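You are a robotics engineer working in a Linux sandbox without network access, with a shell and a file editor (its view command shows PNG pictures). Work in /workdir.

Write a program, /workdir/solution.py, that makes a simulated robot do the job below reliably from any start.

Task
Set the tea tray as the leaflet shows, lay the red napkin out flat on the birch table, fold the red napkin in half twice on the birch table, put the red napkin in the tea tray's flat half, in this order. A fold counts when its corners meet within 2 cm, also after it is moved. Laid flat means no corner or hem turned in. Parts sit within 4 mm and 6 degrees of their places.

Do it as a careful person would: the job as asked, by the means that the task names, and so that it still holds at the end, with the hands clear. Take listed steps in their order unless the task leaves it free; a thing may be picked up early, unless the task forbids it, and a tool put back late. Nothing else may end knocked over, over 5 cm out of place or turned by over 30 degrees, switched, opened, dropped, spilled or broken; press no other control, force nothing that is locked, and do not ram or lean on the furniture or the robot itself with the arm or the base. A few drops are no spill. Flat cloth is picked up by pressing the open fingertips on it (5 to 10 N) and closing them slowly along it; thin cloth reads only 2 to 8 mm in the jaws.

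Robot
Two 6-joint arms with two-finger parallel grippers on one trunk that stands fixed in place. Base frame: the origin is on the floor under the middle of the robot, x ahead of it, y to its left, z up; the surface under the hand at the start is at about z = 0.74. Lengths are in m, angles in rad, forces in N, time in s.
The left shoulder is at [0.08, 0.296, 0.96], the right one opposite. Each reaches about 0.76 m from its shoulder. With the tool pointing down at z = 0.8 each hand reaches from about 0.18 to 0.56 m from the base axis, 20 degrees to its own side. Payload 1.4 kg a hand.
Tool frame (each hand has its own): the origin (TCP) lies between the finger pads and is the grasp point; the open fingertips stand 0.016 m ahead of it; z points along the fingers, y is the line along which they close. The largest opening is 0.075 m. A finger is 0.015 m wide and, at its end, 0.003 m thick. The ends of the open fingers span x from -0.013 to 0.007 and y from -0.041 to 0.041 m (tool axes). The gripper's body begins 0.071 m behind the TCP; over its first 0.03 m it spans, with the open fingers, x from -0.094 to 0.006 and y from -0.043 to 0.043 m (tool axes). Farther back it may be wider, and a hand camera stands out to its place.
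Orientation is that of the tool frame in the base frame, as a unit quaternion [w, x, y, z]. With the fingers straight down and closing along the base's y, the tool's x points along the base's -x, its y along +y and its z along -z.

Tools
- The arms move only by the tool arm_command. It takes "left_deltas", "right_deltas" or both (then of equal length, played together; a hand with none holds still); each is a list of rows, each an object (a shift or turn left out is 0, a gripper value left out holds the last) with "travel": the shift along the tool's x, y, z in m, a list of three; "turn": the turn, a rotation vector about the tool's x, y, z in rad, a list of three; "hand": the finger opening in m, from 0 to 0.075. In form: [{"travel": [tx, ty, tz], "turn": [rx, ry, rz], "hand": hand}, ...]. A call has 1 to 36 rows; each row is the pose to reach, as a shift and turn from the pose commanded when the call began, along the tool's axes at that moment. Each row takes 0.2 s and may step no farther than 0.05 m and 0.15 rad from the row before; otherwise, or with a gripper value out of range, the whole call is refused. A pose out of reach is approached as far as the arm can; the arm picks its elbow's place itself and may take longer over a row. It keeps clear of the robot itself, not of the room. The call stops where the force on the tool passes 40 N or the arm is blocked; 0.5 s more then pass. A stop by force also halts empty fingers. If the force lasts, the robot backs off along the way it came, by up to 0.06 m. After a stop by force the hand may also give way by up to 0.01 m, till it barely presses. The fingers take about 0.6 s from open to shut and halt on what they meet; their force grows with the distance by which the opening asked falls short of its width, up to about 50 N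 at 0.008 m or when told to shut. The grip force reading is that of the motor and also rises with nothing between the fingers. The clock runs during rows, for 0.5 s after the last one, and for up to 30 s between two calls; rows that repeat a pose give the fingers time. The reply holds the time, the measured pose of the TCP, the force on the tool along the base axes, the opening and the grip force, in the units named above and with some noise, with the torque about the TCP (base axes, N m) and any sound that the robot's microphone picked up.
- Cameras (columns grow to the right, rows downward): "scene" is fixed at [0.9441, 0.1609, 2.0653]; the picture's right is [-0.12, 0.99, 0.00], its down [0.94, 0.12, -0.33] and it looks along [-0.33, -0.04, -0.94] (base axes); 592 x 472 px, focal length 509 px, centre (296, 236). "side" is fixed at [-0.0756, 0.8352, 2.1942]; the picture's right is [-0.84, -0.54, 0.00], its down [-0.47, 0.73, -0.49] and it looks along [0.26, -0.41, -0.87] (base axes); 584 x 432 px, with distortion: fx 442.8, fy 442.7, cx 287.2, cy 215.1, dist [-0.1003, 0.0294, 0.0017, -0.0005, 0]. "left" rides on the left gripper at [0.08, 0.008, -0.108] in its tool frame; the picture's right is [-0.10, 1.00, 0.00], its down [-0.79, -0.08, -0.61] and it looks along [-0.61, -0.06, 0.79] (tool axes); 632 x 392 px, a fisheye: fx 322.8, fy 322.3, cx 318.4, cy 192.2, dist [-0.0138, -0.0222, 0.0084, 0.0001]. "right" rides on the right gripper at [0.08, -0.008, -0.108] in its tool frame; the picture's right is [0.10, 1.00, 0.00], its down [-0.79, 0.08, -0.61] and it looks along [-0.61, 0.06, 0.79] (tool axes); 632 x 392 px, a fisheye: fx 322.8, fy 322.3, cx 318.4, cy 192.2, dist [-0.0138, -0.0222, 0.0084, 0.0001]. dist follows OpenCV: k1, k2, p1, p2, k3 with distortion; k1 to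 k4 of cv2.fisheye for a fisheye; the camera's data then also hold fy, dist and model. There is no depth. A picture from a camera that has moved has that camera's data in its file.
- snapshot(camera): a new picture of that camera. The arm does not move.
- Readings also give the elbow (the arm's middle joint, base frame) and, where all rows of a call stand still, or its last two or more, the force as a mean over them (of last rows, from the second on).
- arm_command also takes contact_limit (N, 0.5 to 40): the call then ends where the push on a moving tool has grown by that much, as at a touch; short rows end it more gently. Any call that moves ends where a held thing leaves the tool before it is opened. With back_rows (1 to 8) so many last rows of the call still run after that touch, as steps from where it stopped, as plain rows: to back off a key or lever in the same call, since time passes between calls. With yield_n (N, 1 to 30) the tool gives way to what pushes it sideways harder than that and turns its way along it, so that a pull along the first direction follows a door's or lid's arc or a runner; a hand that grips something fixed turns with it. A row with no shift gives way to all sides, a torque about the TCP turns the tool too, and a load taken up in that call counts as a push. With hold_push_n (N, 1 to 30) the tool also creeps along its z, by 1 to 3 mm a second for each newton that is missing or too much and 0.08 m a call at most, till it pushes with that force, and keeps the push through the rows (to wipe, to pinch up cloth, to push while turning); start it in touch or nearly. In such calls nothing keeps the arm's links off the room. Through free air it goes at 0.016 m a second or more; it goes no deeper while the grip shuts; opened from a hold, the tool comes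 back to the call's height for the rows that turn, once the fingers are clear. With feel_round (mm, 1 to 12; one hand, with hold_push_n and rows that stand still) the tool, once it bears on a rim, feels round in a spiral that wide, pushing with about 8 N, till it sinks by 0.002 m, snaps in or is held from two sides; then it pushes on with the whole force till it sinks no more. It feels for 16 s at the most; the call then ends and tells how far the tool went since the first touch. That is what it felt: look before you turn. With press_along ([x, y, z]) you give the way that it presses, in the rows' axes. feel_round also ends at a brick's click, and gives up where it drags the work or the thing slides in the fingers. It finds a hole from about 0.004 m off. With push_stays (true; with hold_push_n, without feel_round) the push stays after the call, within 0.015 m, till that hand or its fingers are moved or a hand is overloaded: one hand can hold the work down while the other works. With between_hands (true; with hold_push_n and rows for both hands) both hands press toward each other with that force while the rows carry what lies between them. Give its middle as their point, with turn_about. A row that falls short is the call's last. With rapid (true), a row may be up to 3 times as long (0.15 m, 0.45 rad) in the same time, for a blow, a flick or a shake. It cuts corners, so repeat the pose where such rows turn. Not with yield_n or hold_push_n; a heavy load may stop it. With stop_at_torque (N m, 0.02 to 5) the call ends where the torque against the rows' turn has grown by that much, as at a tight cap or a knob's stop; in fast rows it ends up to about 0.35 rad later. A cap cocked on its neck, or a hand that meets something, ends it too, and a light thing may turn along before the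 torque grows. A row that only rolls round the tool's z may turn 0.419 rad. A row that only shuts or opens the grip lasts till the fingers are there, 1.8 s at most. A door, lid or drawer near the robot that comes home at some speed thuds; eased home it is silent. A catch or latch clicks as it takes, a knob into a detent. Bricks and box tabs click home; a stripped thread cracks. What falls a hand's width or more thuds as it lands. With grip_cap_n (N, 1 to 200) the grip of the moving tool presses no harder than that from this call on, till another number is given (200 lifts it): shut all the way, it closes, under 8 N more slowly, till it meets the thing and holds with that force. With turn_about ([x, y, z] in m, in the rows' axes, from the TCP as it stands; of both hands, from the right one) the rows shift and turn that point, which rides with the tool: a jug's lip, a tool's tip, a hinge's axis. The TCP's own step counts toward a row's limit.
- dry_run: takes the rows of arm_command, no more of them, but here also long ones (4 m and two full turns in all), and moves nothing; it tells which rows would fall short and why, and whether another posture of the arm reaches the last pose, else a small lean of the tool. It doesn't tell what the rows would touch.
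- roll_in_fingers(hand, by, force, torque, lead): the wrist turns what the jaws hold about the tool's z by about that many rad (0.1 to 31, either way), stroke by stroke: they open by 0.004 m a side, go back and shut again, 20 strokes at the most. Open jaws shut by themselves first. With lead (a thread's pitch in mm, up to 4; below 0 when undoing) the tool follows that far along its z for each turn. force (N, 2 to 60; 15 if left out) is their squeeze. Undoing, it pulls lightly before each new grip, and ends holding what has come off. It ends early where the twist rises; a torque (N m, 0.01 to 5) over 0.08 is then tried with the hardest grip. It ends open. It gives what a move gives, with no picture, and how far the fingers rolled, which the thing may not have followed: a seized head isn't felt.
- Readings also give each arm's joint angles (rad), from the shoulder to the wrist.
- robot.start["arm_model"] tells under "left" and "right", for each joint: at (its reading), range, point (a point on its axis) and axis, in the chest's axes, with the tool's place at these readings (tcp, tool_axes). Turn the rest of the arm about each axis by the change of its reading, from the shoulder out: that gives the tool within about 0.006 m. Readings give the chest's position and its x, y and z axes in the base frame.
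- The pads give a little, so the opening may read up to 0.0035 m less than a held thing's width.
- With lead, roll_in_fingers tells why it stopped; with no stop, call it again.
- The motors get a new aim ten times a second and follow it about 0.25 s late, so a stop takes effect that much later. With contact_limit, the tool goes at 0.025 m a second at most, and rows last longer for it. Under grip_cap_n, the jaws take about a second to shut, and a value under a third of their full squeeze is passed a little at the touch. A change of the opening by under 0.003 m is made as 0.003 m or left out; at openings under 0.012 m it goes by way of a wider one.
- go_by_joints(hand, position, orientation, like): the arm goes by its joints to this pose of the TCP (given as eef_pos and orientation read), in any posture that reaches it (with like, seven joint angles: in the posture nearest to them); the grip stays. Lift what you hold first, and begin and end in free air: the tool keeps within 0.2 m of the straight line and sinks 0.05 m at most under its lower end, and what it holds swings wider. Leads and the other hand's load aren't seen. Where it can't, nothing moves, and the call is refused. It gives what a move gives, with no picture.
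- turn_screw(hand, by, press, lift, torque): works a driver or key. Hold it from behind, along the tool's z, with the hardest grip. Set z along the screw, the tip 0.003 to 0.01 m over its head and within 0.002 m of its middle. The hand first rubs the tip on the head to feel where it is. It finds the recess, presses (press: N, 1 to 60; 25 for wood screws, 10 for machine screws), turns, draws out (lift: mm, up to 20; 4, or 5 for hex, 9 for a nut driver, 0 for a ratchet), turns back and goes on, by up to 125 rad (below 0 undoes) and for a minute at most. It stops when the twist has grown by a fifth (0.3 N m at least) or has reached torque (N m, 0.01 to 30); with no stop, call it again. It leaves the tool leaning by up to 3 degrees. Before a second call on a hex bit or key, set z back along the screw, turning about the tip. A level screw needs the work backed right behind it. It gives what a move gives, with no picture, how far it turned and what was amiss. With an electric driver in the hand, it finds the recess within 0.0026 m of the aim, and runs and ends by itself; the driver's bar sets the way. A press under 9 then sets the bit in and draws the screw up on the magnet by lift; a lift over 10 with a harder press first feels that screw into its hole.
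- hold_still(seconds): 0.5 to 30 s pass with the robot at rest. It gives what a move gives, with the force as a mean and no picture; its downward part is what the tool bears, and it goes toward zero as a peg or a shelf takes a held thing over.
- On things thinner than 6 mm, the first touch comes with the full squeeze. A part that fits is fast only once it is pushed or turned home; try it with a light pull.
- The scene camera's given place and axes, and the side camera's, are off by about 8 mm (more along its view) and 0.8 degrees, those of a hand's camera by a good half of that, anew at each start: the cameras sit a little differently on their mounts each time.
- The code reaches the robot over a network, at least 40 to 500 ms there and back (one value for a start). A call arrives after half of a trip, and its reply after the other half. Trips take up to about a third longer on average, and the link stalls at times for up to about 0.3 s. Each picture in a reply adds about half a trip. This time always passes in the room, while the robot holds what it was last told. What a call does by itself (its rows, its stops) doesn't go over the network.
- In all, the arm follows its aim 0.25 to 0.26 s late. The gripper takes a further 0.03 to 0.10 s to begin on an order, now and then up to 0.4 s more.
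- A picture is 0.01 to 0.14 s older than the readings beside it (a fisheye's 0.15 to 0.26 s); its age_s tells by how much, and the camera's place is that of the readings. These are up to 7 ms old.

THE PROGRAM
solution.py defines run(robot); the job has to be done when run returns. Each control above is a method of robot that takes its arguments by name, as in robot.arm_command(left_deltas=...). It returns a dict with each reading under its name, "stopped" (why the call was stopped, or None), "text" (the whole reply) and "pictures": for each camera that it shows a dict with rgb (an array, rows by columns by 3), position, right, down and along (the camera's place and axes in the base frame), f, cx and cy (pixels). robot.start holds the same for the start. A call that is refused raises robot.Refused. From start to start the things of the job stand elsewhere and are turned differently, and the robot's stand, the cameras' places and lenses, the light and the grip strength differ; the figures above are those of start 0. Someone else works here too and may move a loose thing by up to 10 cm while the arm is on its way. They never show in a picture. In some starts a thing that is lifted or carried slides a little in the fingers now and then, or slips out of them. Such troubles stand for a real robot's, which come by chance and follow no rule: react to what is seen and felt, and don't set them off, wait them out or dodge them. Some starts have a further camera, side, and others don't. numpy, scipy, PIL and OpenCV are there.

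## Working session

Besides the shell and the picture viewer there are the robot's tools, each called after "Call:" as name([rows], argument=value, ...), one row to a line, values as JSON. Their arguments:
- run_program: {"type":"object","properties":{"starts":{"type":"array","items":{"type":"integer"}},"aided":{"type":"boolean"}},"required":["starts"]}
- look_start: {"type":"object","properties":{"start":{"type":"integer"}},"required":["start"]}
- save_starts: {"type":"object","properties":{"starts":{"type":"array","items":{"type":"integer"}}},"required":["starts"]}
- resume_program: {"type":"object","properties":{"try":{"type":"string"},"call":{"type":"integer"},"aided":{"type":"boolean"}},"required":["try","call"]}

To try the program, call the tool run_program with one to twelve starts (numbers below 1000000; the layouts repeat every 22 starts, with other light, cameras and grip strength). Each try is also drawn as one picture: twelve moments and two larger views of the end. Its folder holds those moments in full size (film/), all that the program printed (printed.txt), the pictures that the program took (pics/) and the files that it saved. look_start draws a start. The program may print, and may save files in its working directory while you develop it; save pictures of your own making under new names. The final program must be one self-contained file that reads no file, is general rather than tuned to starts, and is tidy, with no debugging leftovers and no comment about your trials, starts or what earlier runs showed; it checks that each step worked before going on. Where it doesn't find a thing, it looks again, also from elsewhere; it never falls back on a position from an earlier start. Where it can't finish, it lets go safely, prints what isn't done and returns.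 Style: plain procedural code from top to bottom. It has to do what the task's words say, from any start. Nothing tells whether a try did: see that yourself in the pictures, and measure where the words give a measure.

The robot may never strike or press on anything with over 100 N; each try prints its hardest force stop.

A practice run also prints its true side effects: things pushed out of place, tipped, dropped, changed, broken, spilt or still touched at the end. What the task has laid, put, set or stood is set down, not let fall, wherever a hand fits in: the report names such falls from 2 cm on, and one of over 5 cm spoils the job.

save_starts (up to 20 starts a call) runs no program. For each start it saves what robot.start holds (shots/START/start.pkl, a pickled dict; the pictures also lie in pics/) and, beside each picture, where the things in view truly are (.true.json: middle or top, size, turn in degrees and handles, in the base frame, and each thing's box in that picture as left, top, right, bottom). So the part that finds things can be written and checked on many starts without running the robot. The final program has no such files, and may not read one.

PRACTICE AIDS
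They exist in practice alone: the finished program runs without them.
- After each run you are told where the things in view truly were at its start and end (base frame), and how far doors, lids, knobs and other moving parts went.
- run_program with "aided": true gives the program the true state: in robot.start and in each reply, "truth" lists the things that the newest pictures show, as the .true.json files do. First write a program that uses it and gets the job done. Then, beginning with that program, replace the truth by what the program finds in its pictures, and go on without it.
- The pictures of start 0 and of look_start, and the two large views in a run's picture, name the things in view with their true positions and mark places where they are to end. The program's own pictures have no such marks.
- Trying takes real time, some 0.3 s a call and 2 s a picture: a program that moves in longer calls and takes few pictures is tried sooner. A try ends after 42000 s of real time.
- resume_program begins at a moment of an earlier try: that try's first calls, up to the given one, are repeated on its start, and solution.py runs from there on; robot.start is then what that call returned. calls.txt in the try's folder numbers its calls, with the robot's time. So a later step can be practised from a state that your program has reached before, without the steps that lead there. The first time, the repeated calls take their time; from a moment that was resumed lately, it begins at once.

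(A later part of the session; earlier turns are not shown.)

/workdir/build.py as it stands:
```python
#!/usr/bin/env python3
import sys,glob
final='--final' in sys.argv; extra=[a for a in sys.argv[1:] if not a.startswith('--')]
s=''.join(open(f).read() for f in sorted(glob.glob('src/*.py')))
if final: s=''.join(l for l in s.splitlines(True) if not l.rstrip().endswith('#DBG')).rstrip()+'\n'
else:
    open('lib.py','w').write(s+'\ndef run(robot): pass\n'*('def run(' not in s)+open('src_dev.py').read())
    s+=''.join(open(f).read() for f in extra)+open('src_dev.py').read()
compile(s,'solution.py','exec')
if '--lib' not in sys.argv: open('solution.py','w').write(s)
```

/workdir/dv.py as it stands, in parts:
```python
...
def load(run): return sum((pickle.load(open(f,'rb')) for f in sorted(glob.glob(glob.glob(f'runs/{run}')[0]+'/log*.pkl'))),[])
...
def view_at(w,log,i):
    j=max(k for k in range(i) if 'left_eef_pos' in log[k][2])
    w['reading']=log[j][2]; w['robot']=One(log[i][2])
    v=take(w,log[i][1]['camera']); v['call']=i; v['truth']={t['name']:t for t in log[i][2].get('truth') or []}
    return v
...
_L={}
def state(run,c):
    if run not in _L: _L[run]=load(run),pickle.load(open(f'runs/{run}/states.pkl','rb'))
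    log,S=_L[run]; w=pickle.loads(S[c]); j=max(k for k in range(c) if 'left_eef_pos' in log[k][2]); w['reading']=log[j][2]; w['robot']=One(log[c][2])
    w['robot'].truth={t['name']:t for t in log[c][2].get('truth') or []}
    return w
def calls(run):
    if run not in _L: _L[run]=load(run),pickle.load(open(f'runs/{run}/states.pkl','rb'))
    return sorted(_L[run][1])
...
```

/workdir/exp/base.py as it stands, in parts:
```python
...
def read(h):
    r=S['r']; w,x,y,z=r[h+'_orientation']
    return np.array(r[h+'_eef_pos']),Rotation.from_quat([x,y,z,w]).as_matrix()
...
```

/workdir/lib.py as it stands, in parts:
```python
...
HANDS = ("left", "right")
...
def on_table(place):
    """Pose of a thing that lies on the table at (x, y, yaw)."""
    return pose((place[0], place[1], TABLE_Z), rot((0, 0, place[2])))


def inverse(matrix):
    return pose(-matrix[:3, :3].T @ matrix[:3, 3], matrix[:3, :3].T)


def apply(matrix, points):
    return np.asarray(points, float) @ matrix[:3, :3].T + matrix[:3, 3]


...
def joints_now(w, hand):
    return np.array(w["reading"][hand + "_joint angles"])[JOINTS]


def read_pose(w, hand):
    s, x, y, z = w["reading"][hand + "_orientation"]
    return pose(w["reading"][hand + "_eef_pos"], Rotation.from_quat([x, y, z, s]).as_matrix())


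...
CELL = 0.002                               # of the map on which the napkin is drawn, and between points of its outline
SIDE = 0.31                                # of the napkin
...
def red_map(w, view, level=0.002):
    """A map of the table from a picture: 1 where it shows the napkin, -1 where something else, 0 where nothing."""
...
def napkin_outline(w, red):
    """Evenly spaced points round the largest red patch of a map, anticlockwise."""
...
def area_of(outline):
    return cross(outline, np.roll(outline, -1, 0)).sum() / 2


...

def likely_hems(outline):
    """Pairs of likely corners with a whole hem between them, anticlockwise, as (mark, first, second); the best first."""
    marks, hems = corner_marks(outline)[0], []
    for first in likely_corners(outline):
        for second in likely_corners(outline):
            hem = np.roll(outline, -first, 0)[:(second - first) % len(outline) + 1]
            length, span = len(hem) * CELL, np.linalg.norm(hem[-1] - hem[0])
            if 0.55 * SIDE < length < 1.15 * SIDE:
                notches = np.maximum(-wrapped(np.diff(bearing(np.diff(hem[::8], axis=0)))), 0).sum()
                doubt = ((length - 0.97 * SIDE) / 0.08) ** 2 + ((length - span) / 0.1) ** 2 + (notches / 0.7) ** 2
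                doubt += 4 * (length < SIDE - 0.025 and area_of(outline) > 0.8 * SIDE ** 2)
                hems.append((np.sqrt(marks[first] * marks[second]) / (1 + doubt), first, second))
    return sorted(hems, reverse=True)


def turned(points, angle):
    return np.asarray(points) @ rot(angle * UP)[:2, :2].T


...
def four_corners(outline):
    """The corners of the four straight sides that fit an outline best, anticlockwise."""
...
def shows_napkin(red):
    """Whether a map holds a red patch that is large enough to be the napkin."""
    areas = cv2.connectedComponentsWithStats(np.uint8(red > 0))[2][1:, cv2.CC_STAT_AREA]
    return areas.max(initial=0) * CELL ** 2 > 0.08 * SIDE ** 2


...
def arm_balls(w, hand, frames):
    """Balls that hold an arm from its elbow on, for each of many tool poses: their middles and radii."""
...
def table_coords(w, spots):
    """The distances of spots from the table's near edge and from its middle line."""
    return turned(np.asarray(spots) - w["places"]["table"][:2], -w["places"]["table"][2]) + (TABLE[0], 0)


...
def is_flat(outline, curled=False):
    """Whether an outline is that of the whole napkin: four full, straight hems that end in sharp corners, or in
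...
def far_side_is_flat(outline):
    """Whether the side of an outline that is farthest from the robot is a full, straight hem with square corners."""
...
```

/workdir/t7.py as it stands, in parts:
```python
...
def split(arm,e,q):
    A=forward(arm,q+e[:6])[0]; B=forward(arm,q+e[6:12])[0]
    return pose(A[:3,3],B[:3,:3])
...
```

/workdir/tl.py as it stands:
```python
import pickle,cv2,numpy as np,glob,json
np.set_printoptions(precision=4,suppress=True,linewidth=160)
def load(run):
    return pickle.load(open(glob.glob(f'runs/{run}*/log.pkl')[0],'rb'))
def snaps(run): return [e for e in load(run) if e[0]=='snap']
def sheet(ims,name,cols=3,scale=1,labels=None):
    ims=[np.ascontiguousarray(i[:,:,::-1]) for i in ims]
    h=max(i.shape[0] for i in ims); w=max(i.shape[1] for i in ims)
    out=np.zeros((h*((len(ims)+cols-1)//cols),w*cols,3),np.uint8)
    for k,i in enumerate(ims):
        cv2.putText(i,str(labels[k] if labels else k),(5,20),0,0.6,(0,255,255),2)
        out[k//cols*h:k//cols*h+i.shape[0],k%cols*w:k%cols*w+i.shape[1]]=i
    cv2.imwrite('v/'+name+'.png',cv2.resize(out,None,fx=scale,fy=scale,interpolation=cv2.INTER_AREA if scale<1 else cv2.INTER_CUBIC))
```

```bash
cd /workdir && for d in runs/14[124]_start*; do echo -n "${d:5:3} ${d:14}: "; grep -E '^(SHOT [0-9]+ flat|FLAT|BAD|FOLD)' $d/dbg.txt | awk '/^SHOT/{o=$7} /^FLAT/{printf "%s%s ",$2,substr(o*100,1,3)} /^(BAD|FOLD)/{printf "%s ",$1}' | tr -d "[]'" | cut -c1-230; echo; done | grep -v '^$'
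cat > t151.py <<'E'
# cache every logged FLAT state: outline, true corners, next action -> flats2.pkl
from dv import *
import sys,dv,os
from multiprocessing import Pool
def f(d):
    run=d[5:]; out=[]
    L=open(d+'/dbg.txt').read().split('\n'); C=[(int(L[i-1].split()[3]),l) for i,l in enumerate(L) if l.startswith('FLAT')]
    for k,(c,l) in enumerate(C):
        w=state(run,c); v=view_at(w,dv._L[run][0],c); red=red_map(w,v)
        if not shows_napkin(red): continue
        o=napkin_outline(w,red); T=v['truth']; tb=w['places']['table']
        p=apply(on_table(tb)@inverse(on_table(np.r_[T['birch table']['top'][:2],0])),T['red napkin']['own_corners'])
        out.append(dict(run=run,c=c,o=o,p=p,prev=l.split()[1].strip("[]'"),next=C[k+1][1].split()[1].strip("[]'") if k+1<len(C) else '',uv=table_coords(w,o)))
    dv._L.clear(); return out
if __name__=='__main__':
    with Pool(2) as p: A=sum(p.map(f,sum([sorted(glob.glob(f'runs/{r}_*')) for r in sys.argv[1].split(',')],[])),[])
    pickle.dump(A,open('flats2.pkl','wb')); print(len(A))
E
./build.py --lib; time python3 t151.py 123,141,142,144
```

```text
141 396: 35 spread59 comb83 lay71 dip100 FOLD1 FOLD2 
141 397: 36 spread42 comb58 draw70 draw72 lay68 dip98 draw100 stroke99 push87 dip78 draw100 draw99 lay72 dip99 draw100 push86 dip72 draw100 draw100 push86 dip65 draw99 draw100 
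141 398: 37 spread66 comb88 lay71 dip98 FOLD1 FOLD2 
141 399: 35 spread80 comb86 miss86 comb98 FOLD1 FOLD2 
141 400: 37 spread69 comb72 lay70 dip96 draw99 FOLD1 FOLD2 
141 401: 38 spread55 comb63 lay75 dip99 draw97 FOLD1 FOLD2 
141 402: 32 spread64 comb78 lay75 dip99 draw99 FOLD1 FOLD2 
141 403: 32 spread50 comb56 draw66 lay67 dip96 draw95 push93 dip72 draw98 draw97 97 draw98 FOLD1 BAD 32 spread32 comb32 draw32 spread32 comb32 miss32 spread35 comb34 lay25 draw26 spread28 comb28 miss28 spread29 comb29 draw37 draw38 spread4
141 404: 34 spread67 comb70 lay73 dip98 FOLD1 FOLD2 
141 405: 36 spread73 comb80 lay75 dip100 FOLD1 FOLD2 
141 406: 37 spread62 comb79 draw84 lay78 dip99 draw96 push84 dip100 draw99 FOLD1 FOLD2 
141 407: 37 spread62 comb62 draw62 miss62 comb86 push98 dip100 FOLD1 BAD 39 spread42 
142 408: 38 spread68 comb75 lay71 dip99 FOLD1 FOLD2 BAD 23 spread30 comb41 draw45 miss45 comb53 lay53 draw58 lay56 draw93 draw99 push85 dip100 push85 dip100 draw100 lay78 dip100 FOLD1 FOLD2 
142 409: 37 spread67 comb89 miss90 comb96 push85 dip99 FOLD1 FOLD2 
142 410: 37 spread65 comb79 lay76 dip99 FOLD1 FOLD2 
142 411: 34 spread68 comb80 miss79 comb93 lay84 dip100 FOLD1 FOLD2 
142 412: 32 spread67 comb82 lay72 dip99 FOLD1 FOLD2 
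142 413: 30 spread50 comb71 draw74 lay72 draw83 lay80 dip100 FOLD1 FOLD2 
142 414: 30 spread44 comb59 draw80 draw78 lay64 dip100 draw100 FOLD1 FOLD2 
142 415: 35 spread41 comb59 draw67 lay75 dip99 draw99 FOLD1 FOLD2 BAD 27 spread32 comb42 draw41 spread42 comb43 lay40 draw39 spread41 comb49 draw53 lay73 dip99 draw96 FOLD1 FOLD2 BAD 
142 416: 35 spread68 comb84 draw83 lay71 dip100 draw96 push82 dip94 draw99 FOLD1 FOLD2 BAD 33 draw33 spread33 comb33 miss33 spread33 comb32 lay42 draw48 lay33 draw33 spread33 
142 417: 36 spread71 comb82 lay72 dip99 draw100 FOLD1 FOLD2 
142 425: 32 spread46 comb57 draw63 lay69 dip95 draw99 push95 dip99 draw98 push100 dip83 draw100 draw97 lay72 dip97 draw98 push94 dip91 draw99 draw98 push100 dip84 draw97 
142 429: 37 spread63 comb62 lay70 dip97 draw100 FOLD1 FOLD2 
144 440: 35 spread61 comb95 miss92 push93 dip99 draw100 FOLD1 BAD 28 spread29 comb31 lay26 draw37 draw38 spread41 comb48 draw50 lay56 draw70 draw70 lay53 draw71 lay57 draw76 draw75 miss75 comb76 lay63 draw79 lay54 draw78 draw78 
144 441: 36 spread46 comb60 draw71 draw71 lay62 dip85 push83 dip78 draw95 draw98 push87 dip65 draw96 draw99 FOLD1 FOLD2 
144 442: 37 spread65 comb79 lay85 dip96 push84 dip99 draw100 FOLD1 FOLD2 
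144 443: 35 spread78 comb75 miss79 comb92 push83 dip100 FOLD1 FOLD2 
144 444: 37 spread68 comb80 lay70 dip99 draw99 FOLD1 BAD 56 draw55 miss51 comb66 draw73 
144 447: 32 spread56 comb74 draw79 lay71 dip100 draw99 89 push86 dip99 94 draw99 FOLD1 FOLD2 
144 448: 34 spread67 comb68 lay71 dip100 draw98 FOLD1 BAD 66 draw66 push65 dip69 
144 453: 37 spread68 comb87 miss79 comb99 draw98 FOLD1 FOLD2 FOLD2 
144 455: 34 spread66 comb76 lay80 dip97 push82 dip100 draw100 FOLD1 FOLD2 
144 459: 35 spread42 comb61 draw66 lay69 dip98 draw95 draw96 push86 dip99 draw98 FOLD1 FOLD2 
144 460: 35 spread66 comb92 draw92 miss90 comb98 FOLD1 BAD 52 draw70 lay64 draw84 lay73 draw83 lay52 comb60 draw61 lay24 draw24 spread25 comb25 lay26 draw26 spread36 comb35 lay43 draw58 lay80 dip98 FOLD1 BAD 60 draw70 lay51 draw79 draw78 l
144 461: 36 spread74 comb93 lay58 draw59 lay26 spread26 comb26 draw26 spread27 comb26 draw26 spread28 comb36 draw52 draw51 lay62 draw78 draw80 lay73 dip96 draw97 push85 dip98 
597
real	0m15.488s
user	0m22.017s
sys	0m4.940s
```

```bash
cd /workdir && cat > t152.py <<'E'
# outlines of not-flat, non-overhanging states with area>.62, with flat sides marked
from dv import *
import sys
A=pickle.load(open('flats2.pkl','rb')); ims=[];L=[]
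for a in A:
    o=a['o']; area=area_of(o)/SIDE**2
    if area<float(sys.argv[1]) or a['uv'][:,0].min()<.004 or is_flat(o,True) or far_side_is_flat(o) or a['prev']=='spread': continue
    fl=[far_side_is_flat(turned(o,-t*np.pi/2)) for t in (1,2,3)]
    im=np.full((200,200,3),230,np.uint8); m=o.mean(0); px=lambda p:np.int32(100-(p[...,:2]-m)[...,::-1]/.0022)
    cv2.fillPoly(im,[px(o)],(200,90,90)); cv2.polylines(im,[px(four_corners(o))],True,(0,0,0))
    for q in a['p']: cv2.circle(im,tuple(map(int,px(q))),3,(0,0,255),-1)
    cv2.putText(im,''.join(c if f else '' for c,f in zip('LNR',fl)),(70,110),0,.9,(255,255,255),2)
    cv2.putText(im,f"{a['run'][9:]}:{a['c']} {area:.2f} {a['next']}",(2,12),0,.45,(0,0,0),1)
    ims.append(im); L.append('')
print(len(ims)); sheet(ims,'a',12,.8,L)
E
python3 t152.py .62
```

```text
79
```

View /workdir/v/a.png

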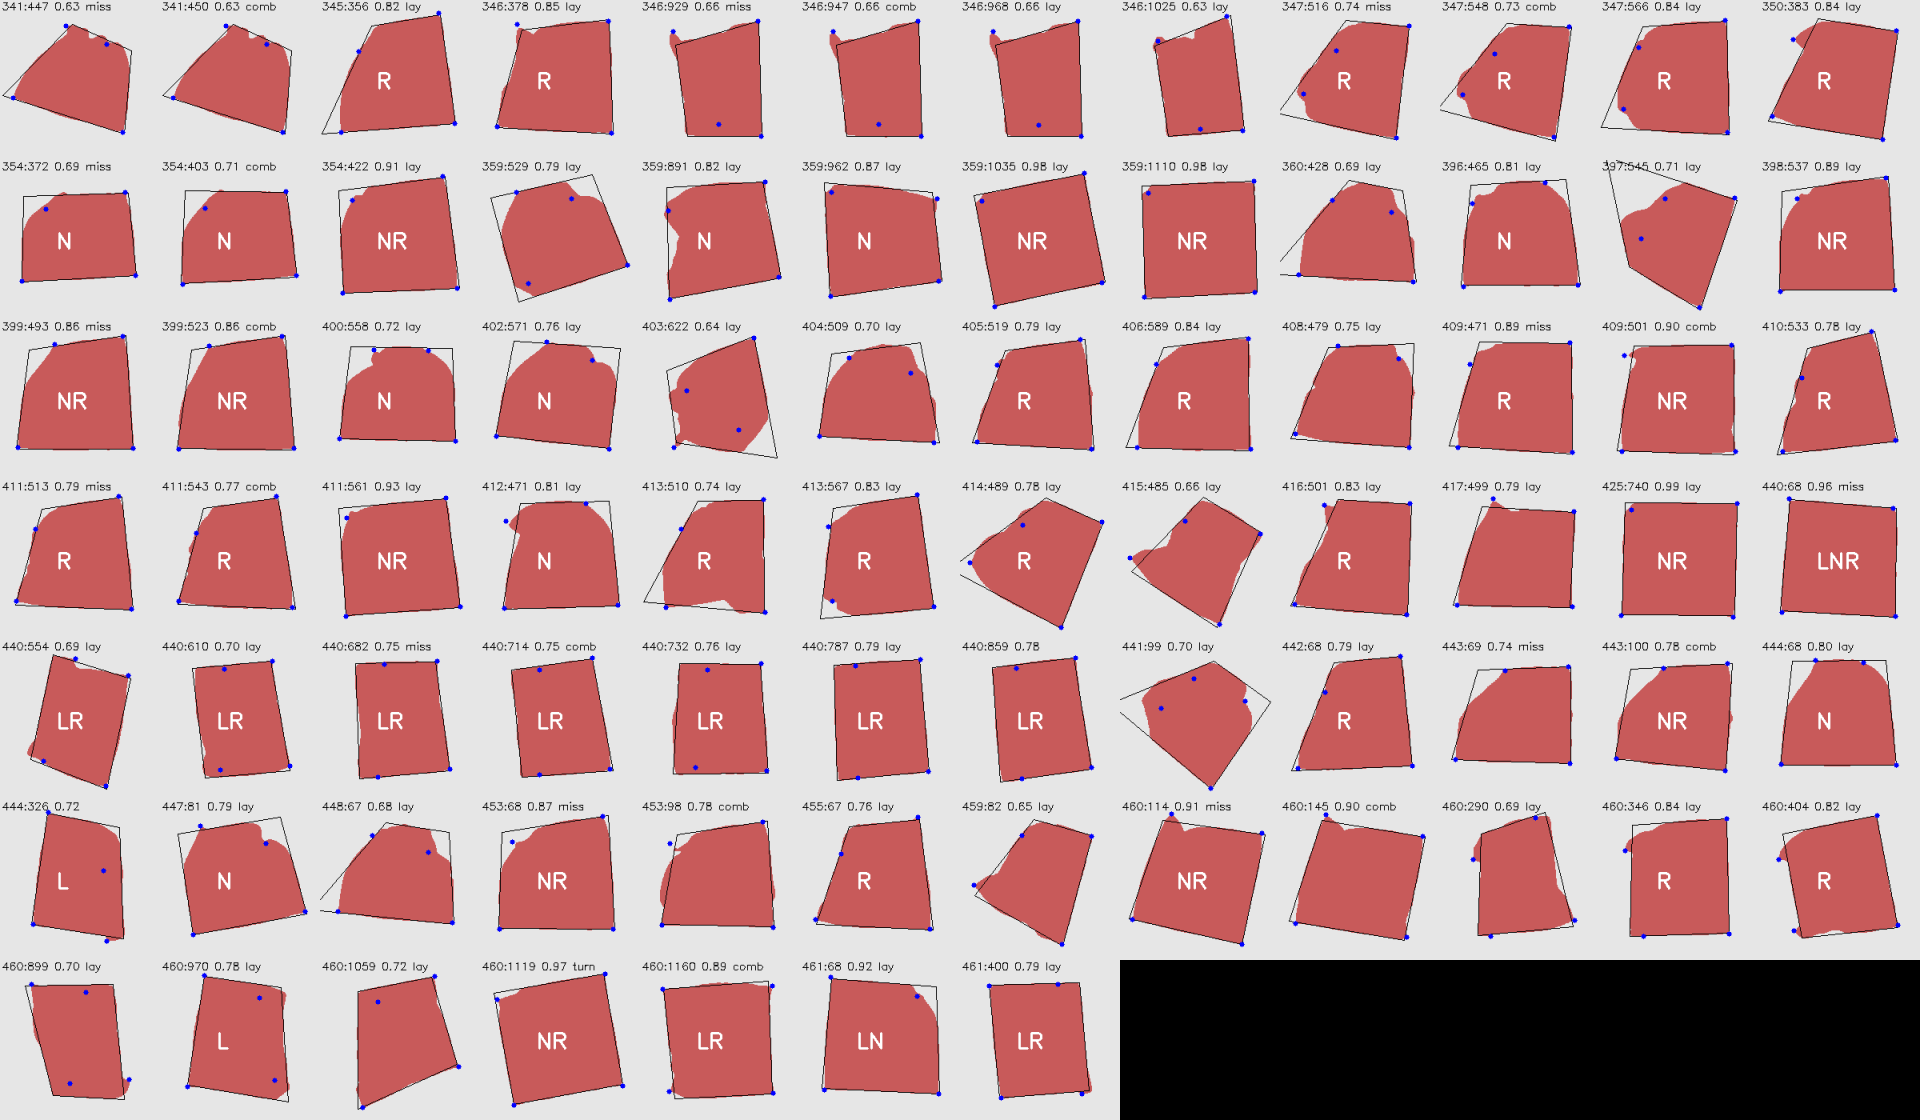

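```bash
cd /workdir && for d in runs/11[2356]_start* runs/123_* runs/14[124]_start*; do awk '/^  lying/{l=$3; h=$2; p=1} /^FLAT/{if(p){printf "%s:%s%s ", l, $3, ($NF=="True"?"F":""); p=0}} END{if(p) printf "%s:FELL ", l}' $d/dbg.txt; done | tr ' ' '\n' | sort -n | tr '\n' ' '
cat > t153.py <<'E'
from dv import *
import lib,inspect
A=pickle.load(open('flats2.pkl','rb'))
src=inspect.getsource(lib.likely_hems).replace('> 0.8 *','> 0.66 *').replace('def likely_hems','def new_hems'); exec(src)
for a in A:
    o=a['o']; area=area_of(o)/SIDE**2
    if a['next'] in('lay','miss') and .66<area<=.8:
        f=lambda H:' '.join(f"{m:.2f}{'T' if cdist(o[[i,j]],a['p'][:,:2]).min(1).max()<.018 else '-'}{((j-i)%len(o))*CELL*1000:.0f}" for m,i,j in H[:3])
        print(a['run'][9:],a['c'],round(area,2),'|',f(likely_hems(o)),'|',f(new_hems(o)))
E
echo; python3 t153.py
```

```text
0:0.206 0:0.216 0:0.225 0:0.229 0:0.229 0:0.232 0:0.234 0:0.281 0:FELL 1:0.236 1:0.246 1:0.298 1:0.328 1:FELL 2:0.241 2:0.359 3:0.233 3:FELL 8:0.244 8:0.254 8:0.358 9:0.307 9:0.321 9:0.393 10:0.398 11:0.366 12:0.28 13:0.227 18:0.339 19:0.364 22:0.462 23:0.426 26:0.364 27:0.443 28:0.416 28:0.507 28:0.564 32:0.398 33:0.464 33:0.803F 34:0.412 34:0.722 38:0.649 42:0.584 42:0.587 42:0.802F 53:0.764F 54:0.521 55:0.65F 55:0.839F 56:0.524 57:0.602 57:0.717F 58:0.482 58:0.832F 59:0.453 59:0.625F 62:0.509 63:0.543 65:0.534 66:0.493 66:0.578 67:0.683 69:0.707 71:0.574 71:FELL 71:FELL 72:0.49 72:0.654 75:0.508 76:0.469 76:0.567 77:0.737F 78:0.359 79:0.502 79:0.536 79:0.719F 82:0.514 82:0.677F 84:0.547 84:0.56 84:0.611 84:0.752F 85:0.446 85:0.778F 86:0.471 88:0.515 88:0.701 89:0.694 92:0.695F 92:0.706F 93:0.604F 95:0.623 95:0.693F 95:0.694 95:0.716 95:0.736F 96:0.556 96:0.574 97:0.657F 97:0.689 97:0.699F 97:0.705 100:0.701F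 100:0.739F 102:0.717 102:FELL 103:0.566 103:0.603F 105:0.696F 105:0.713F 106:0.604 106:0.773F 107:0.713F 107:0.726 107:0.738 108:0.643 108:0.645 109:0.768F 110:0.626F 110:0.663F 110:0.67 113:0.828F 115:0.691 117:0.779F 118:0.661F 118:0.735F 119:0.664F 119:0.681F 119:0.782F 121:0.684F 121:0.689F 121:0.745F 121:0.812F 122:0.703F 122:0.711F 123:0.683F 124:0.677F 125:0.723F 126:0.683F 128:0.697F 128:0.739F 129:0.693F 129:0.73F 129:0.743F 129:FELL 130:0.69F 130:0.748F 131:0.701F 131:0.729F 133:0.704F 136:0.735F 136:0.735F 136:0.755F 136:0.75F 141:0.749F 144:0.752F 145:0.771F 147:0.751 
347 516 0.74 | 0.52T306 0.11-252 0.09T322 | 0.52T306 0.09T322 0.03-252
348 389 0.73 | 0.53T306 0.20T270 0.06-300 | 0.53T306 0.10T270 0.06-300
354 372 0.69 | 0.42T308 0.27T228 0.14-294 | 0.42T308 0.14-294 0.11T228
359 529 0.79 | 0.15-268 0.13-328 0.07-306 | 0.13-328 0.07-306 0.04-268
360 428 0.69 | 0.71T310 0.05-270 | 0.71T310 0.03-270
397 545 0.71 | 0.80T308 0.12-352 0.09-228 | 0.80T308 0.12-352 0.04-352
400 558 0.72 | 0.65T310 0.08T276 | 0.65T310 0.04T276
402 571 0.76 | 0.45T304 | 0.45T304
404 509 0.7 | 0.41T312 0.11-266 0.06-282 | 0.41T312 0.03-282 0.03-266
405 519 0.79 | 0.65T310 0.52T298 0.08T234 | 0.65T310 0.52T298 0.04T234
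408 479 0.75 | 0.65T314 0.10-298 | 0.65T314 0.10-298
410 533 0.78 | 0.84T308 0.81T302 0.04-308 | 0.84T308 0.81T302 0.04-308
411 513 0.79 | 0.72T308 0.62T314 | 0.72T308 0.62T314
413 510 0.74 | 0.60T306 0.22T284 0.03-214 | 0.60T306 0.22T284 0.02-214
414 489 0.78 | 0.49T306 0.16T306 0.04-172 | 0.49T306 0.16T306 0.02-172
415 485 0.66 | 0.80T306 0.35T272 0.07-194 | 0.80T306 0.13T272 0.03-194
417 499 0.79 | 0.76T302 0.45T312 0.33T254 | 0.76T302 0.45T312 0.10T254
440 554 0.69 | 0.67T310 0.41-234 0.35-282 | 0.67T310 0.13-234 0.13-282
440 610 0.7 | 0.32T290 0.30-212 0.17-234 | 0.32T290 0.16-298 0.11-212
440 682 0.75 | 0.34T296 0.34-248 0.27-308 | 0.34T296 0.27-308 0.10-248
440 732 0.76 | 0.27T294 0.23-308 0.21-220 | 0.27T294 0.23-308 0.08-244
440 787 0.79 | 0.54-312 0.48T306 0.37-244 | 0.54-312 0.48T306 0.12-244
441 99 0.7 | 0.13-320 0.06-320 0.04-338 | 0.13-320 0.06-320 0.04-338
442 68 0.79 | 0.52T302 0.47T310 | 0.52T302 0.47T310
443 69 0.74 | 0.57T310 0.27T264 0.09T292 | 0.57T310 0.10T264 0.09T292
444 68 0.8 | 0.51T310 0.12T302 | 0.51T310 0.12T302
447 81 0.79 | 0.63T308 0.46T306 0.05-296 | 0.63T308 0.46T306 0.05-296
448 67 0.68 | 0.54T316 0.05-280 | 0.54T316 0.03-280
455 67 0.76 | 0.84T306 0.64T312 | 0.84T306 0.64T312
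460 290 0.69 | 0.62-264 0.30-298 0.11-264 | 0.30-298 0.16-264 0.03-264
460 899 0.7 | 0.28-220 0.21-310 0.17-234 | 0.21-310 0.10-220 0.05-234
460 970 0.78 | 0.71T304 0.33-290 0.32-230 | 0.71T304 0.33-290 0.10-230
460 1059 0.72 | 0.65T280 0.41T256 0.14-208 | 0.18T280 0.14T256 0.10-324
461 400 0.79 | 0.43T306 0.30-302 0.27-240 | 0.43T306 0.30-302 0.11-250
```

```bash
cd /workdir && for d in runs/123_* runs/14[1234]_start*; do n=$(grep -c 'leant' $d/dbg.txt); [ $n -gt 0 ] && echo "${d:5} $n: $(grep leant $d/dbg.txt | sed -E 's/ +!! ([0-9]+) [0-9.]+ .*the (left|right) ([a-z ]+) leant on something, up to ([0-9]+) N.*/\1:\2 \3 \4/' | head -8 | tr '\n' ',')"; done; cat t137.py; sed -n 26,57p src/f_hands.py
```

```text
123_start341 2: 417:left forearm 10,429:left forearm 5,
123_start346 6: 488:right forearm 7,782:left forearm 21,783:left forearm 19,784:left forearm 18,786:left forearm 18,789:left forearm 6,
123_start360 66: 545:right upper arm 17,546:left forearm 10,547:right upper arm 15,548:right upper arm 14,549:right upper arm 17,550:right upper arm 17,553:right forearm 6,555:right forearm 4,
141_start407 4: 1047:left forearm 8,1048:left forearm 10,1049:left forearm 6,1051:left forearm 4,
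144_start440 33: 193:right forearm 9,194:right forearm 7,195:left forearm 7,196:right forearm 8,229:right forearm 7,230:right forearm 7,231:right forearm 6,232:right forearm 6,
144_start443 5: 194:right forearm 11,195:right forearm 10,196:left forearm 10,197:left forearm 10,198:right forearm 15,
144_start460 7: 208:right forearm 6,683:left forearm 11,684:left forearm 11,685:left forearm 13,687:right forearm 14,690:right forearm 13,1258:right forearm 9,
144_start461 1: 70:left forearm 18,
# every 'meet the other arm'/'leant' event before any BAD: model's gap there
from dv import *
import sys,dv,re
for d in sum([sorted(glob.glob(f'runs/{r}*')) for r in sys.argv[1].split(',')],[]):
    run=d[5:]; txt=open(d+'/dbg.txt').read().split('\nBAD')[0]; E=[(int(l.split()[1]),l) for l in txt.split('\n') if l.startswith('  !!') and ('other arm' in l or 'leant' in l or 'posture' in l)]
    for c,l in E:
        cs=calls(run); w=state(run,min(cs,key=lambda x:abs(x-c))); w['reading']=dv._L[run][0][c][2]
        F={h:[read_pose(w,h)] for h in HANDS}; (a,r),(b,_)=(arm_balls(w,h,np.array(F[h])) for h in HANDS); G=cdist(a[0],b[0])-r-r[:,None]; i,j=np.unravel_index(G.argmin(),G.shape)
        print(run[9:],c,'gap',round(G.min()*1000),(int(i),int(j)),[np.round(F[h][0][:3,3],2).tolist() for h in HANDS],[v[0] for v in describe(F).values()],''.join(k[0] for k in ('meet','leant','posture','blocked') if k in l))
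    dv._L.clear()
def arm_balls(w, hand, frames):
    """Balls that hold an arm from its elbow on, for each of many tool poses: their middles and radii."""
    arm = w["arms"][hand]
    swing, lift, elbow, bend = solve_joints(arm, frames).T[:4, :, None]
    out, pitch = np.c_[toward(arm["signs"][0] * swing[:, 0]), 0 * swing], bend + lift + elbow - np.pi / 2
    wrist = at_each(frames, arm["wrist"][None])[:, 0]
    knuckle = wrist - arm["link"] * (np.cos(pitch) * out - np.sin(pitch) * UP)
    elbow = (arm["base"] + arm["shoulder"][0] * out + arm["shoulder"][2] * UP
             + arm["upper"] * (np.sin(lift) * out + np.cos(lift) * UP))
    links = np.concatenate([np.linspace(elbow, knuckle, 6, axis=1), np.linspace(wrist, knuckle, 2, False, axis=1)], 1)
    return np.concatenate([links, at_each(frames, HAND_BALLS[:, :3])], 1), np.r_[[0.048] * 8, HAND_BALLS[:, 3]]


def apart_marks(w, frames):
    """Marks for how far the arms keep apart, with each of the left one's tool poses and each of the right one's."""
    (left, radii), (right, _) = (arm_balls(w, hand, np.array(frames[hand])) for hand in HANDS)
    gaps = cdist(left.reshape(-1, 3), right.reshape(-1, 3)).reshape(len(left), len(radii), len(right), len(radii))
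    return ((gaps - radii).min(3) - radii[:, None]).min(1) / 0.025 - 0.7


def pose_marks(w, hand, frames):
    """Marks for tool poses: 1 where the arm is well within its range and clear of things, below 0 where it isn't."""
    points = at_each(frames, BODY_POINTS)
    x, y, z = np.moveaxis(apply(inverse(on_table(w["places"]["table"])), points), -1, 0)
    leaflet, bench = np.max([-x, -0.18 - y, z - 0.28], 0).min(-1), np.maximum(y + TABLE[1] + 0.08, z - 0.2).min(-1)
    gaps = np.min([clearance(w, points), plate_clearance(points), leaflet, bench], 0)
    return np.minimum(np.minimum(joint_room(w, hand, frames) / 0.12, gaps / 0.012), 1)


TIP_POSES = np.array([fingertips((0, 0), turn + np.pi / 2, lean, -TABLE_Z) for turn, lean in zip(TURNS, LEANS)])
```

```bash
cd /workdir && grep -B9 -A9 -m1 '!! 194' runs/144_start443/dbg.txt | cut -c1-170; grep -B3 -A3 -m1 '!! 208' runs/144_start460/dbg.txt | cut -c1-170; python3 t137.py 144 | cut -c1-170; grep -h '  smooth' runs/144_*/dbg.txt
```

```text
  above {'l': array([-0.6,  1.9,  9.6]), 'r': array([-0.2, -0.1, 10.9])}
  press {'l': (array([-1.8, -0.4, -0.8]), 4.5, -0.3), 'r': (array([ 1. , -2.1,  0.4]), 6.3, 0.1)}
  press {'l': (array([-1.7,  0.4, -1. ]), 7.3, -0.2), 'r': (array([0.8, 0.1, 0.3]), 7.7, 0.1)}
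  press {'l': (array([-1.7,  0.1, -1.5]), 9.9, -0.3), 'r': (array([ 0.7, -0.7,  0. ]), 6.4, -0.1)}
  pinch {'l': (0.0017, array([ 0.4, -1.9,  1.6])), 'r': (0.0017, array([ 1.3, -1.9,  3.7]))}
  taut 1 [317. 304. 298.]
SHOT 183 hang t 335 open 0.14 top 204 sides [305, 22, 313, 25] diag [314, 305] z [70, 55, 44, 50] w [17, 17]
SHOT 186 laid t 341 open 0.46 top 24 sides [307, 9, 318, 5] diag [313, 311] z [2, 7, 1, 1] w [17, 17]
  let down [np.float64(0.04)]
  !! 194 350.9 ['the right forearm leant on something, up to 11 N']
  !! 195 352.0 ['the right forearm leant on something, up to 10 N']
  !! 196 353.1 ['the left forearm leant on something, up to 10 N']
  !! 197 354.1 ['the left forearm leant on something, up to 10 N']
  smooth 0.45 {'r': [(-90, 30), (-90, 30)]}
  !! 198 359.2 ['the right forearm leant on something, up to 15 N']
  above {'r': array([11.1, 12. , 30.2])}
  press {'r': (array([-0.3,  2. , -1.9]), 3.5, -0.5)}
  press {'r': (array([-4. , -0.4, -9.4]), -1.5, -1.1)}
  press {'r': (array([  0. ,   0.8, -15.9]), 1.4, -0.3)}
  !! 204 366.8 ['right hand out of reach, approached as far as the arm can: row 3 (row 3: joint 4 at its end (1 is at the shoulder); short by 0.01 m and 0.0 rad)']
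  smooth 0.44 {'r': [(30, 30), (30, 30)]}
  !! 207 370.0 ['right hand out of reach, approached as far as the arm can: row 2 (row 2: the arm would meet the other arm; short by 0.01 m and 0.035 rad)']
  !! 208 371.0 ['right hand out of reach, approached as far as the arm can: row 2 (row 2: joint 4 at its end (1 is at the shoulder); short by 0.008 m and 0.0 rad)', 'the 
  !! 209 371.8 ['right hand out of reach, approached as far as the arm can: row 1 (row 1: the arm would meet the other arm; short by 0.012 m and 0.052 rad)']
  above {'r': array([ 0.7, -0.6, 14.7])}
  press {'r': (array([-1.4, -1. , -3.5]), 1.4, -0.1)}
440 193 gap 39 (3, 7) [[0.56, -0.02, 0.76], [0.31, -0.13, 0.89]] [(-145, 37), (25, 33)] ml
440 194 gap 40 (3, 7) [[0.56, -0.02, 0.76], [0.31, -0.13, 0.89]] [(-145, 37), (25, 33)] ml
440 195 gap 40 (3, 7) [[0.56, -0.02, 0.76], [0.31, -0.13, 0.89]] [(-145, 37), (25, 33)] ml
440 196 gap 80 (4, 7) [[0.56, -0.02, 0.76], [0.31, -0.16, 0.9]] [(-146, 37), (24, 31)] l
441 190 gap 517 (0, 0) [[0.22, 0.46, 1.0], [0.59, -0.17, 0.94]] [(47, 2), (-5, 24)] p
441 192 gap 524 (0, 0) [[0.26, 0.46, 1.0], [0.59, -0.17, 0.95]] [(46, 3), (-5, 24)] p
443 194 gap 54 (5, 7) [[0.5, 0.05, 0.75], [0.27, -0.16, 0.81]] [(-148, 37), (11, 36)] l
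443 195 gap 54 (5, 7) [[0.5, 0.05, 0.75], [0.27, -0.16, 0.82]] [(-148, 37), (11, 36)] l
443 196 gap 54 (5, 7) [[0.5, 0.05, 0.75], [0.27, -0.16, 0.82]] [(-148, 37), (11, 36)] l
443 197 gap 54 (5, 7) [[0.5, 0.05, 0.75], [0.27, -0.16, 0.82]] [(-148, 37), (11, 36)] l
443 198 gap 105 (12, 8) [[0.5, 0.04, 0.75], [0.57, -0.03, 0.86]] [(-148, 36), (-90, 33)] l
453 176 gap 46 (6, 14) [[0.51, -0.0, 0.76], [0.35, -0.13, 0.88]] [(-135, 38), (21, 26)] m
453 177 gap 46 (6, 14) [[0.51, -0.0, 0.76], [0.35, -0.13, 0.88]] [(-135, 38), (21, 26)] m
460 207 gap 2 (2, 5) [[0.6, 0.03, 0.78], [0.3, -0.01, 0.81]] [(9, 42), (14, 31)] m
460 208 gap 1 (2, 5) [[0.6, 0.04, 0.78], [0.32, -0.01, 0.81]] [(9, 42), (12, 30)] l
460 209 gap 0 (2, 5) [[0.6, 0.04, 0.78], [0.32, -0.01, 0.81]] [(9, 42), (13, 30)] m
461 70 gap 38 (5, 2) [[0.34, -0.01, 0.82], [0.6, -0.02, 0.83]] [(-167, 6), (1, 42)] l
  smooth 0.55 {'r': [(30, 20), (30, 20)]}
  smooth 0.29 {'r': [(60, 40), (60, 40)]}
  smooth 0.46 {'r': [(30, 30), (30, 30)]}
  smooth 0.45 {'r': [(-90, 30), (-90, 30)]}
  smooth 0.31 {'r': [(60, 40), (60, 40)]}
  smooth 0.28 {'r': [(45, 40), (45, 40)]}
  smooth 0.56 {'r': [(30, 20), (30, 20)]}
  smooth 0.56 {'r': [(30, 20), (30, 20)]}
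  smooth 0.56 {'r': [(-90, 20), (-90, 20)]}
  smooth 0.3 {'r': [(45, 40), (45, 40)]}
  smooth 0.44 {'r': [(30, 30), (30, 30)]}
  smooth 0.02 {'r': [(30, 48), (30, 48)]}
  smooth 0.43 {'r': [(15, 30), (15, 30)]}
```

```bash
cd /workdir && sed -n '182,201p;227,254p;314,344p' src/f_hands.py; grep -n -A8 '^def describe' src_dev.py; grep -n -A5 '^def tool(' src/a_base.py; for d in runs/14[124]_*; do echo -n "${d:14} "; grep -m1 -E '^  fold .*\{' $d/dbg.txt; done
```

```text
def go_high(w, targets, width, level=TRAVEL_Z):
    """Take hands to their poses by the high route: together, or one by one where they might meet. True if they are there."""
    for way in ((1, 0, 0), (0, 1, 0.5), (1, 1, 1), None):
        routes = {hand: high_route(w, hand, target, level) for hand, target in targets.items()}
        turns = [list(routes)]
        if len(routes) > 1:
            marks = np.minimum(apart_marks(w, {hand: [aim(w, hand)] + routes[hand] for hand in HANDS}), 2)
            orders = [np.diag(marks), np.r_[marks[:, 0], marks[-1]], np.r_[marks[0], marks[:, -1]]]
            turns = [turns, [["left"], ["right"]], [["right"], ["left"]]][np.argmax([order.mean() for order in orders])]
        if all([move_hands(w, {hand: routes[hand] for hand in turn}, grips={hand: width for hand in turn}, rest=1)
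                for turn in turns]):
            return True
        for hand in targets if way else ():
            outward = np.multiply(way, (1, np.sign(w["arms"][hand]["base"][1]), 1))
            move(w, hand, shifted(aim(w, hand), 0.04 * outward), speed=0.08)
    return False


# ---------------------------------------------------------------- handling cloth

def poised(w, hand, target):
    """A pose in the air over one on the cloth."""
    return reaching(w, hand, shifted(target, 0.06 * UP)[None], 0.2)[0][0]


def hover(w, targets, red, width, smooth=False):
    """Bring the fingertips over their poses on the cloth. Returns the poses as corrected by a look, or None if the
    cloth isn't as the map has it. A `smooth` napkin's outline tells each hand exactly where it is."""
    if not go_high(w, {hand: poised(w, hand, target) for hand, target in targets.items()}, width):
        return None
    come_to_rest(w)
    if smooth and has_moved(w, red):
        return None
    targets, hems = dict(targets), hems_of(napkin_outline(w, red))
    for hand, target in targets.items():
        view = look(w, hand, *[hems] * smooth)
        shift, fits = cloth_shift(w, view, red, tip_of(target))
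        print("  cloth shift", hand, np.round(shift * 1000), round(float(fits), 2))  #DBG
        if fits < 0.7:
            return None
        targets[hand] = target if smooth else shifted(target, np.r_[shift, 0])
    for level in (0.025, 0.011)[:1 + smooth]:
        if not move_hands(w, {hand: [shifted(target, level * UP)] for hand, target in targets.items()}, 0.04):
            return None
        settle(w, targets)
    return targets


def withdraw(w, hands, width=0.02):
    """Open the fingers a little and draw them back from the cloth."""
    play(w, {hand: [aim(w, hand)] * 2 for hand in hands}, {hand: max(width, opening(w, hand)) for hand in hands})
    routes = {}
    for hand in hands:
        ways = unit(np.linspace(-aim(w, hand)[:3, 2], UP + (0.4, 0, 0), 6))
        frames = near_poses(aim(w, hand), 0.05 * ways)
        routes[hand] = [frames[np.argmax(np.minimum(pose_marks(w, hand, frames), 0.5) - 0.02 * np.arange(6))]]
    move_hands(w, routes, speed=0.06)
    settle(w, hands)


def let_down(w, hands):
    """Let go of a crease: the finger on the side where the cloth trails stays, the other one moves away over the table
    as far as there is room."""
    paths, widths = {}, {}
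    for hand in hands:
        closing = aim(w, hand)[:3, 1]
        away = np.r_[-np.sign(closing[:2] @ w["trail"]) * closing[:2], abs(closing[2])]
        for wide in (0.04, 0.03, 0.022, 0.015):
            widths[hand] = np.linspace(0, wide, 6)[1:]
            paths[hand] = [shifted(aim(w, hand), width / 2 * away) for width in widths[hand]]
            points = apply(paths[hand][-1], hand_points(wide + 0.02))
            if clearance(w, points[points[:, 2] > TABLE_Z]) > 0:
                break
    print("  let down", [width[-1] for width in widths.values()])  #DBG
    for row in range(5):
        play(w, {hand: [paths[hand][row]] for hand in hands}, {hand: widths[hand][row] for hand in hands})
    withdraw(w, hands, 0.015)


36:def describe(routes):
37-    return {h[0]:[tuple(int(x) for x in np.round([(bearing(r[i][:2,1])-np.pi/2)/DEG,np.arccos(-r[i][2,2])/DEG])) for i in (0,-1)] for h,r in routes.items()}
38-def resumed(robot,path):
39-    w=restore(robot,path); w['reading']=robot.hold_still(seconds=.5); settle(w); return w
40-def run_number(): return int(os.getcwd().split('/')[-1].split('_')[0])
41-def start_number(): return int(os.getcwd().split('start')[-1].split('_')[0])
42-def gaps(w):
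43-    if 'red napkin' not in w['robot'].truth: return ''
44-    c=tcorners(w); return ' '.join(f'{i}{j}:{int(np.linalg.norm(c[i]-c[j])*1000)}' for i in range(4) for j in range(i))
69:def tool(azimuth, lean):
70-    """Tool axes: level fingers that point down, leaned by `lean` toward `azimuth`."""
71-    return rot((0, 0, azimuth)) @ rot((0, -lean, 0)) @ np.diag([-1.0, 1.0, -1.0])
72-
73-
74-def between(a, b, share):
396   fold 2.3 {'l': [(-92, 10), (-152, 40)], 'r': [(88, 20), (30, 40)]}
397 398   fold 2.29 {'l': [(84, 10), (9, 45)], 'r': [(-268, 20), (12, 36)]}
399   fold 1.42 {'l': [(-86, 0), (-150, 40)], 'r': [(-266, 10), (65, 31)]}
400   fold 2.97 {'l': [(85, 20), (28, 39)], 'r': [(85, 10), (30, 36)]}
401   fold 2.75 {'l': [(89, 10), (30, 35)], 'r': [(89, 20), (30, 40)]}
402   fold 3.33 {'l': [(87, 10), (30, 35)], 'r': [(87, 10), (30, 36)]}
403   fold 0.93 {'l': [(-82, 30), (-147, 35)], 'r': [(-262, 10), (15, 36)]}
404   fold 2.28 {'l': [(79, 10), (9, 43)], 'r': [(87, 20), (12, 35)]}
405   fold 2.53 {'l': [(-88, 10), (-150, 40)], 'r': [(-268, 10), (48, 34)]}
406   fold 2.66 {'l': [(-262, 10), (28, 39)], 'r': [(-262, 20), (30, 40)]}
407   fold 2.78 {'l': [(82, 20), (30, 36)], 'r': [(90, 10), (30, 36)]}
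408   fold 2.53 {'l': [(-88, 0), (-150, 36)], 'r': [(-268, 0), (48, 35)]}
409   fold 2.44 {'l': [(-84, 10), (-150, 36)], 'r': [(-264, 0), (30, 35)]}
410   fold 3.17 {'l': [(-266, 20), (30, 36)], 'r': [(-266, 20), (30, 40)]}
411   fold 2.19 {'l': [(-93, 0), (-150, 40)], 'r': [(87, 10), (48, 34)]}
412   fold 2.86 {'l': [(-90, 10), (-150, 36)], 'r': [(-270, 0), (30, 35)]}
413   fold 2.29 {'l': [(-73, 10), (-152, 40)], 'r': [(-253, 20), (30, 40)]}
414   fold 1.58 {'l': [(-88, 0), (-150, 40)], 'r': [(-268, 10), (65, 31)]}
415   fold 3.2 {'l': [(-268, 20), (30, 35)], 'r': [(-268, 10), (30, 36)]}
416   fold 2.28 {'l': [(-85, 0), (-150, 40)], 'r': [(-265, 10), (30, 36)]}
417   fold 2.7 {'l': [(-268, 10), (15, 40)], 'r': [(-268, 10), (15, 36)]}
425 429   fold 2.7 {'l': [(87, 20), (28, 39)], 'r': [(87, 10), (30, 36)]}
440   fold 2.08 {'l': [(-92, 10), (-150, 36)], 'r': [(88, 20), (30, 40)]}
441   fold 2.55 {'l': [(-89, 30), (-132, 39)], 'r': [(-269, 10), (30, 36)]}
442   fold 2.1 {'l': [(90, 10), (30, 36)], 'r': [(90, 10), (48, 39)]}
443   fold 1.09 {'l': [(-89, 0), (-153, 39)], 'r': [(-269, 20), (10, 31)]}
444   fold 2.15 {'l': [(-269, 30), (28, 39)], 'r': [(-269, 10), (30, 36)]}
447   fold 0.91 {'l': [(-77, 30), (-132, 39)], 'r': [(-257, 0), (30, 35)]}
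448   fold 1.78 {'l': [(-90, 30), (-135, 36)], 'r': [(90, 20), (27, 38)]}
453   fold 1.91 {'l': [(-89, 20), (-135, 36)], 'r': [(-269, 20), (27, 38)]}
455   fold 1.15 {'l': [(-86, 10), (-135, 36)], 'r': [(-266, 20), (27, 38)]}
459   fold 2.99 {'l': [(-83, 0), (-150, 35)], 'r': [(-263, 10), (30, 36)]}
460   fold 2.65 {'l': [(86, 20), (15, 36)], 'r': [(86, 10), (15, 36)]}
461 
```

```bash
cd /workdir && cat > t154.py <<'E'
from dv import *
import sys,dv
np.set_printoptions(precision=3,suppress=True,linewidth=170)
for a in sys.argv[1].split(','):
    run,c=a.split(':'); c=int(c)
    cs=calls(run); w=state(run,min(cs,key=lambda x:abs(x-c))); r=w['reading']=dv._L[run][0][c][2]
    print(a, r['text'][:330].replace('\n',' | '))
    for h in HANDS:
        F=read_pose(w,h); b,_=arm_balls(w,h,F[None]); print(' ',h,'z',F[:3,2],'elbow',b[0,0],np.array(r[h+'_elbow']),'knuckle',b[0,5],'wrist',b[0,6],'cam',b[0,-1],np.array(r[h+'_joint angles']))
E
python3 t154.py 144_start443:194,144_start440:193,144_start453:176,144_start460:207,144_start461:70
```

```text
144_start443:194 t: 350.9 | left_eef_pos: [0.5035, 0.0455, 0.7515] | left_orientation: [0.238, 0.901, 0.301, 0.205] | left_ft_force: [3.8, 3.4, 0.7] | left_moment: [-0.24, -0.21, 0.01] | left_width: 0.0017 | left_grip_force: 55.6 | left_joint angles: [0.618, 0.813, 0.0, 1.96, -0.269, 1.62, -1.895] | left_elbow: [0.2321, 0.177, 1.141] | right_eef_pos: [0.2682, -0.
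  left z [ 0.512 -0.305 -0.803] elbow [0.233 0.177 1.141] [0.232 0.177 1.141] knuckle [0.35  0.094 0.935] wrist [0.386 0.068 0.875] cam [0.508 0.138 0.866] [ 0.618  0.813  0.     1.96  -0.269  1.62  -1.895]
  right z [-0.129 -0.575 -0.808] elbow [ 0.209 -0.171  1.156] [ 0.209 -0.171  1.156] knuckle [ 0.361 -0.039  1.004] wrist [ 0.333 -0.063  0.94 ] cam [ 0.197 -0.099  0.927] [0.716 0.735 0.    1.721 1.216 1.929 0.695]
144_start440:193 t: 345.2 | left_eef_pos: [0.5579, -0.0195, 0.7592] | left_orientation: [0.318, 0.915, 0.247, -0.021] | left_ft_force: [-0.6, 4.3, 2.6] | left_moment: [-0.04, 0.07, 0.02] | left_width: 0.002 | left_grip_force: 50.1 | left_joint angles: [0.499, 1.052, 0.0, 1.274, 0.363, 1.087, -2.002] | left_elbow: [0.2788, 0.181, 1.0909] | right_eef_pos: [0.3114, 
  left z [ 0.119 -0.592 -0.797] elbow [0.279 0.18  1.091] [0.279 0.181 1.091] knuckle [0.471 0.075 0.967] wrist [0.5  0.06 0.9 ] cam [0.621 0.089 0.836] [ 0.499  1.052  0.     1.274  0.363  1.087 -2.002]
  right z [-0.033 -0.541 -0.84 ] elbow [ 0.204 -0.166  1.156] [ 0.204 -0.166  1.156] knuckle [ 0.381 -0.001  1.082] wrist [ 0.358 -0.022  1.015] cam [ 0.233 -0.087  1.004] [0.75  0.735 0.    1.372 1.471 1.953 0.471]
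144_start453:176 t: 351.5 | left_eef_pos: [0.5074, -0.0028, 0.7607] | left_orientation: [0.323, 0.884, 0.335, 0.036] | left_ft_force: [1.3, -1.0, -1.6] | left_moment: [-0.09, -0.03, 0.01] | left_width: 0.0018 | left_grip_force: 60.0 | left_joint angles: [0.578, 0.838, 0.0, 1.751, -0.042, 1.26, -1.744] | left_elbow: [0.241, 0.1822, 1.1371] | right_eef_pos: [0.3529
  left z [ 0.28  -0.547 -0.789] elbow [0.241 0.182 1.137] [0.241 0.182 1.137] knuckle [0.392 0.084 0.96 ] wrist [0.427 0.061 0.899] cam [0.542 0.116 0.84 ] [ 0.578  0.838  0.     1.751 -0.042  1.26  -1.744]
  right z [ 0.008 -0.44  -0.898] elbow [ 0.216 -0.18   1.156] [ 0.216 -0.18   1.157] knuckle [ 0.41  -0.031  1.094] wrist [ 0.393 -0.044  1.023] cam [ 0.269 -0.105  0.998] [0.656 0.731 0.    1.328 1.365 1.932 0.368]
144_start460:207 t: 370.0 | left_eef_pos: [0.6013, 0.0345, 0.7758] | left_orientation: [0.169, -0.126, 0.926, -0.312] | left_ft_force: [-3.5, 0.8, 0.9] | left_moment: [-0.07, 0.11, -0.03] | left_width: 0.0018 | left_grip_force: 51.7 | left_joint angles: [0.304, 1.169, 0.0, 1.019, 0.333, 1.166, 0.705] | left_elbow: [0.311, 0.2211, 1.0631] | right_eef_pos: [0.3012,
  left z [ 0.392 -0.536 -0.748] elbow [0.311 0.221 1.063] [0.311 0.221 1.063] knuckle [0.535 0.151 0.971] wrist [0.576 0.138 0.911] cam [0.475 0.068 0.843] [0.304 1.169 0.    1.019 0.333 1.166 0.705]
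  right z [ 0.04  -0.52  -0.853] elbow [ 0.212 -0.091  1.074] [ 0.212 -0.091  1.074] knuckle [0.356 0.107 1.013] wrist [0.338 0.081 0.946] cam [0.21  0.03  0.915] [0.941 1.124 0.    0.93  1.522 1.916 0.799]
144_start461:70 t: 149.4 | left_eef_pos: [0.3445, -0.0072, 0.8191] | left_orientation: [-0.008, 0.992, 0.116, 0.056] | left_ft_force: [-0.7, -0.4, 2.3] | left_moment: [0.01, 0.07, 0.05] | left_width: 0.0547 | left_grip_force: 0.0 | left_joint angles: [0.963, 0.604, 0.0, 1.721, 0.778, 1.679, -1.948] | left_elbow: [0.1571, 0.16, 1.1768] | right_eef_pos: [0.6033, -
  left z [ 0.109  0.029 -0.994] elbow [0.157 0.161 1.177] [0.157 0.16  1.177] knuckle [ 0.282 -0.02   1.053] wrist [ 0.284 -0.022  0.979] cam [0.417 0.01  0.946] [ 0.963  0.604  0.     1.721  0.778  1.679 -1.948]
  right z [ 0.671  0.043 -0.74 ] elbow [ 0.271 -0.178  1.1  ] [ 0.271 -0.178  1.1  ] knuckle [ 0.484 -0.055  1.044] wrist [ 0.524 -0.031  0.987] cam [ 0.459 -0.027  0.862] [0.525 1.012 0.    1.025 0.422 1.874 0.415]
```

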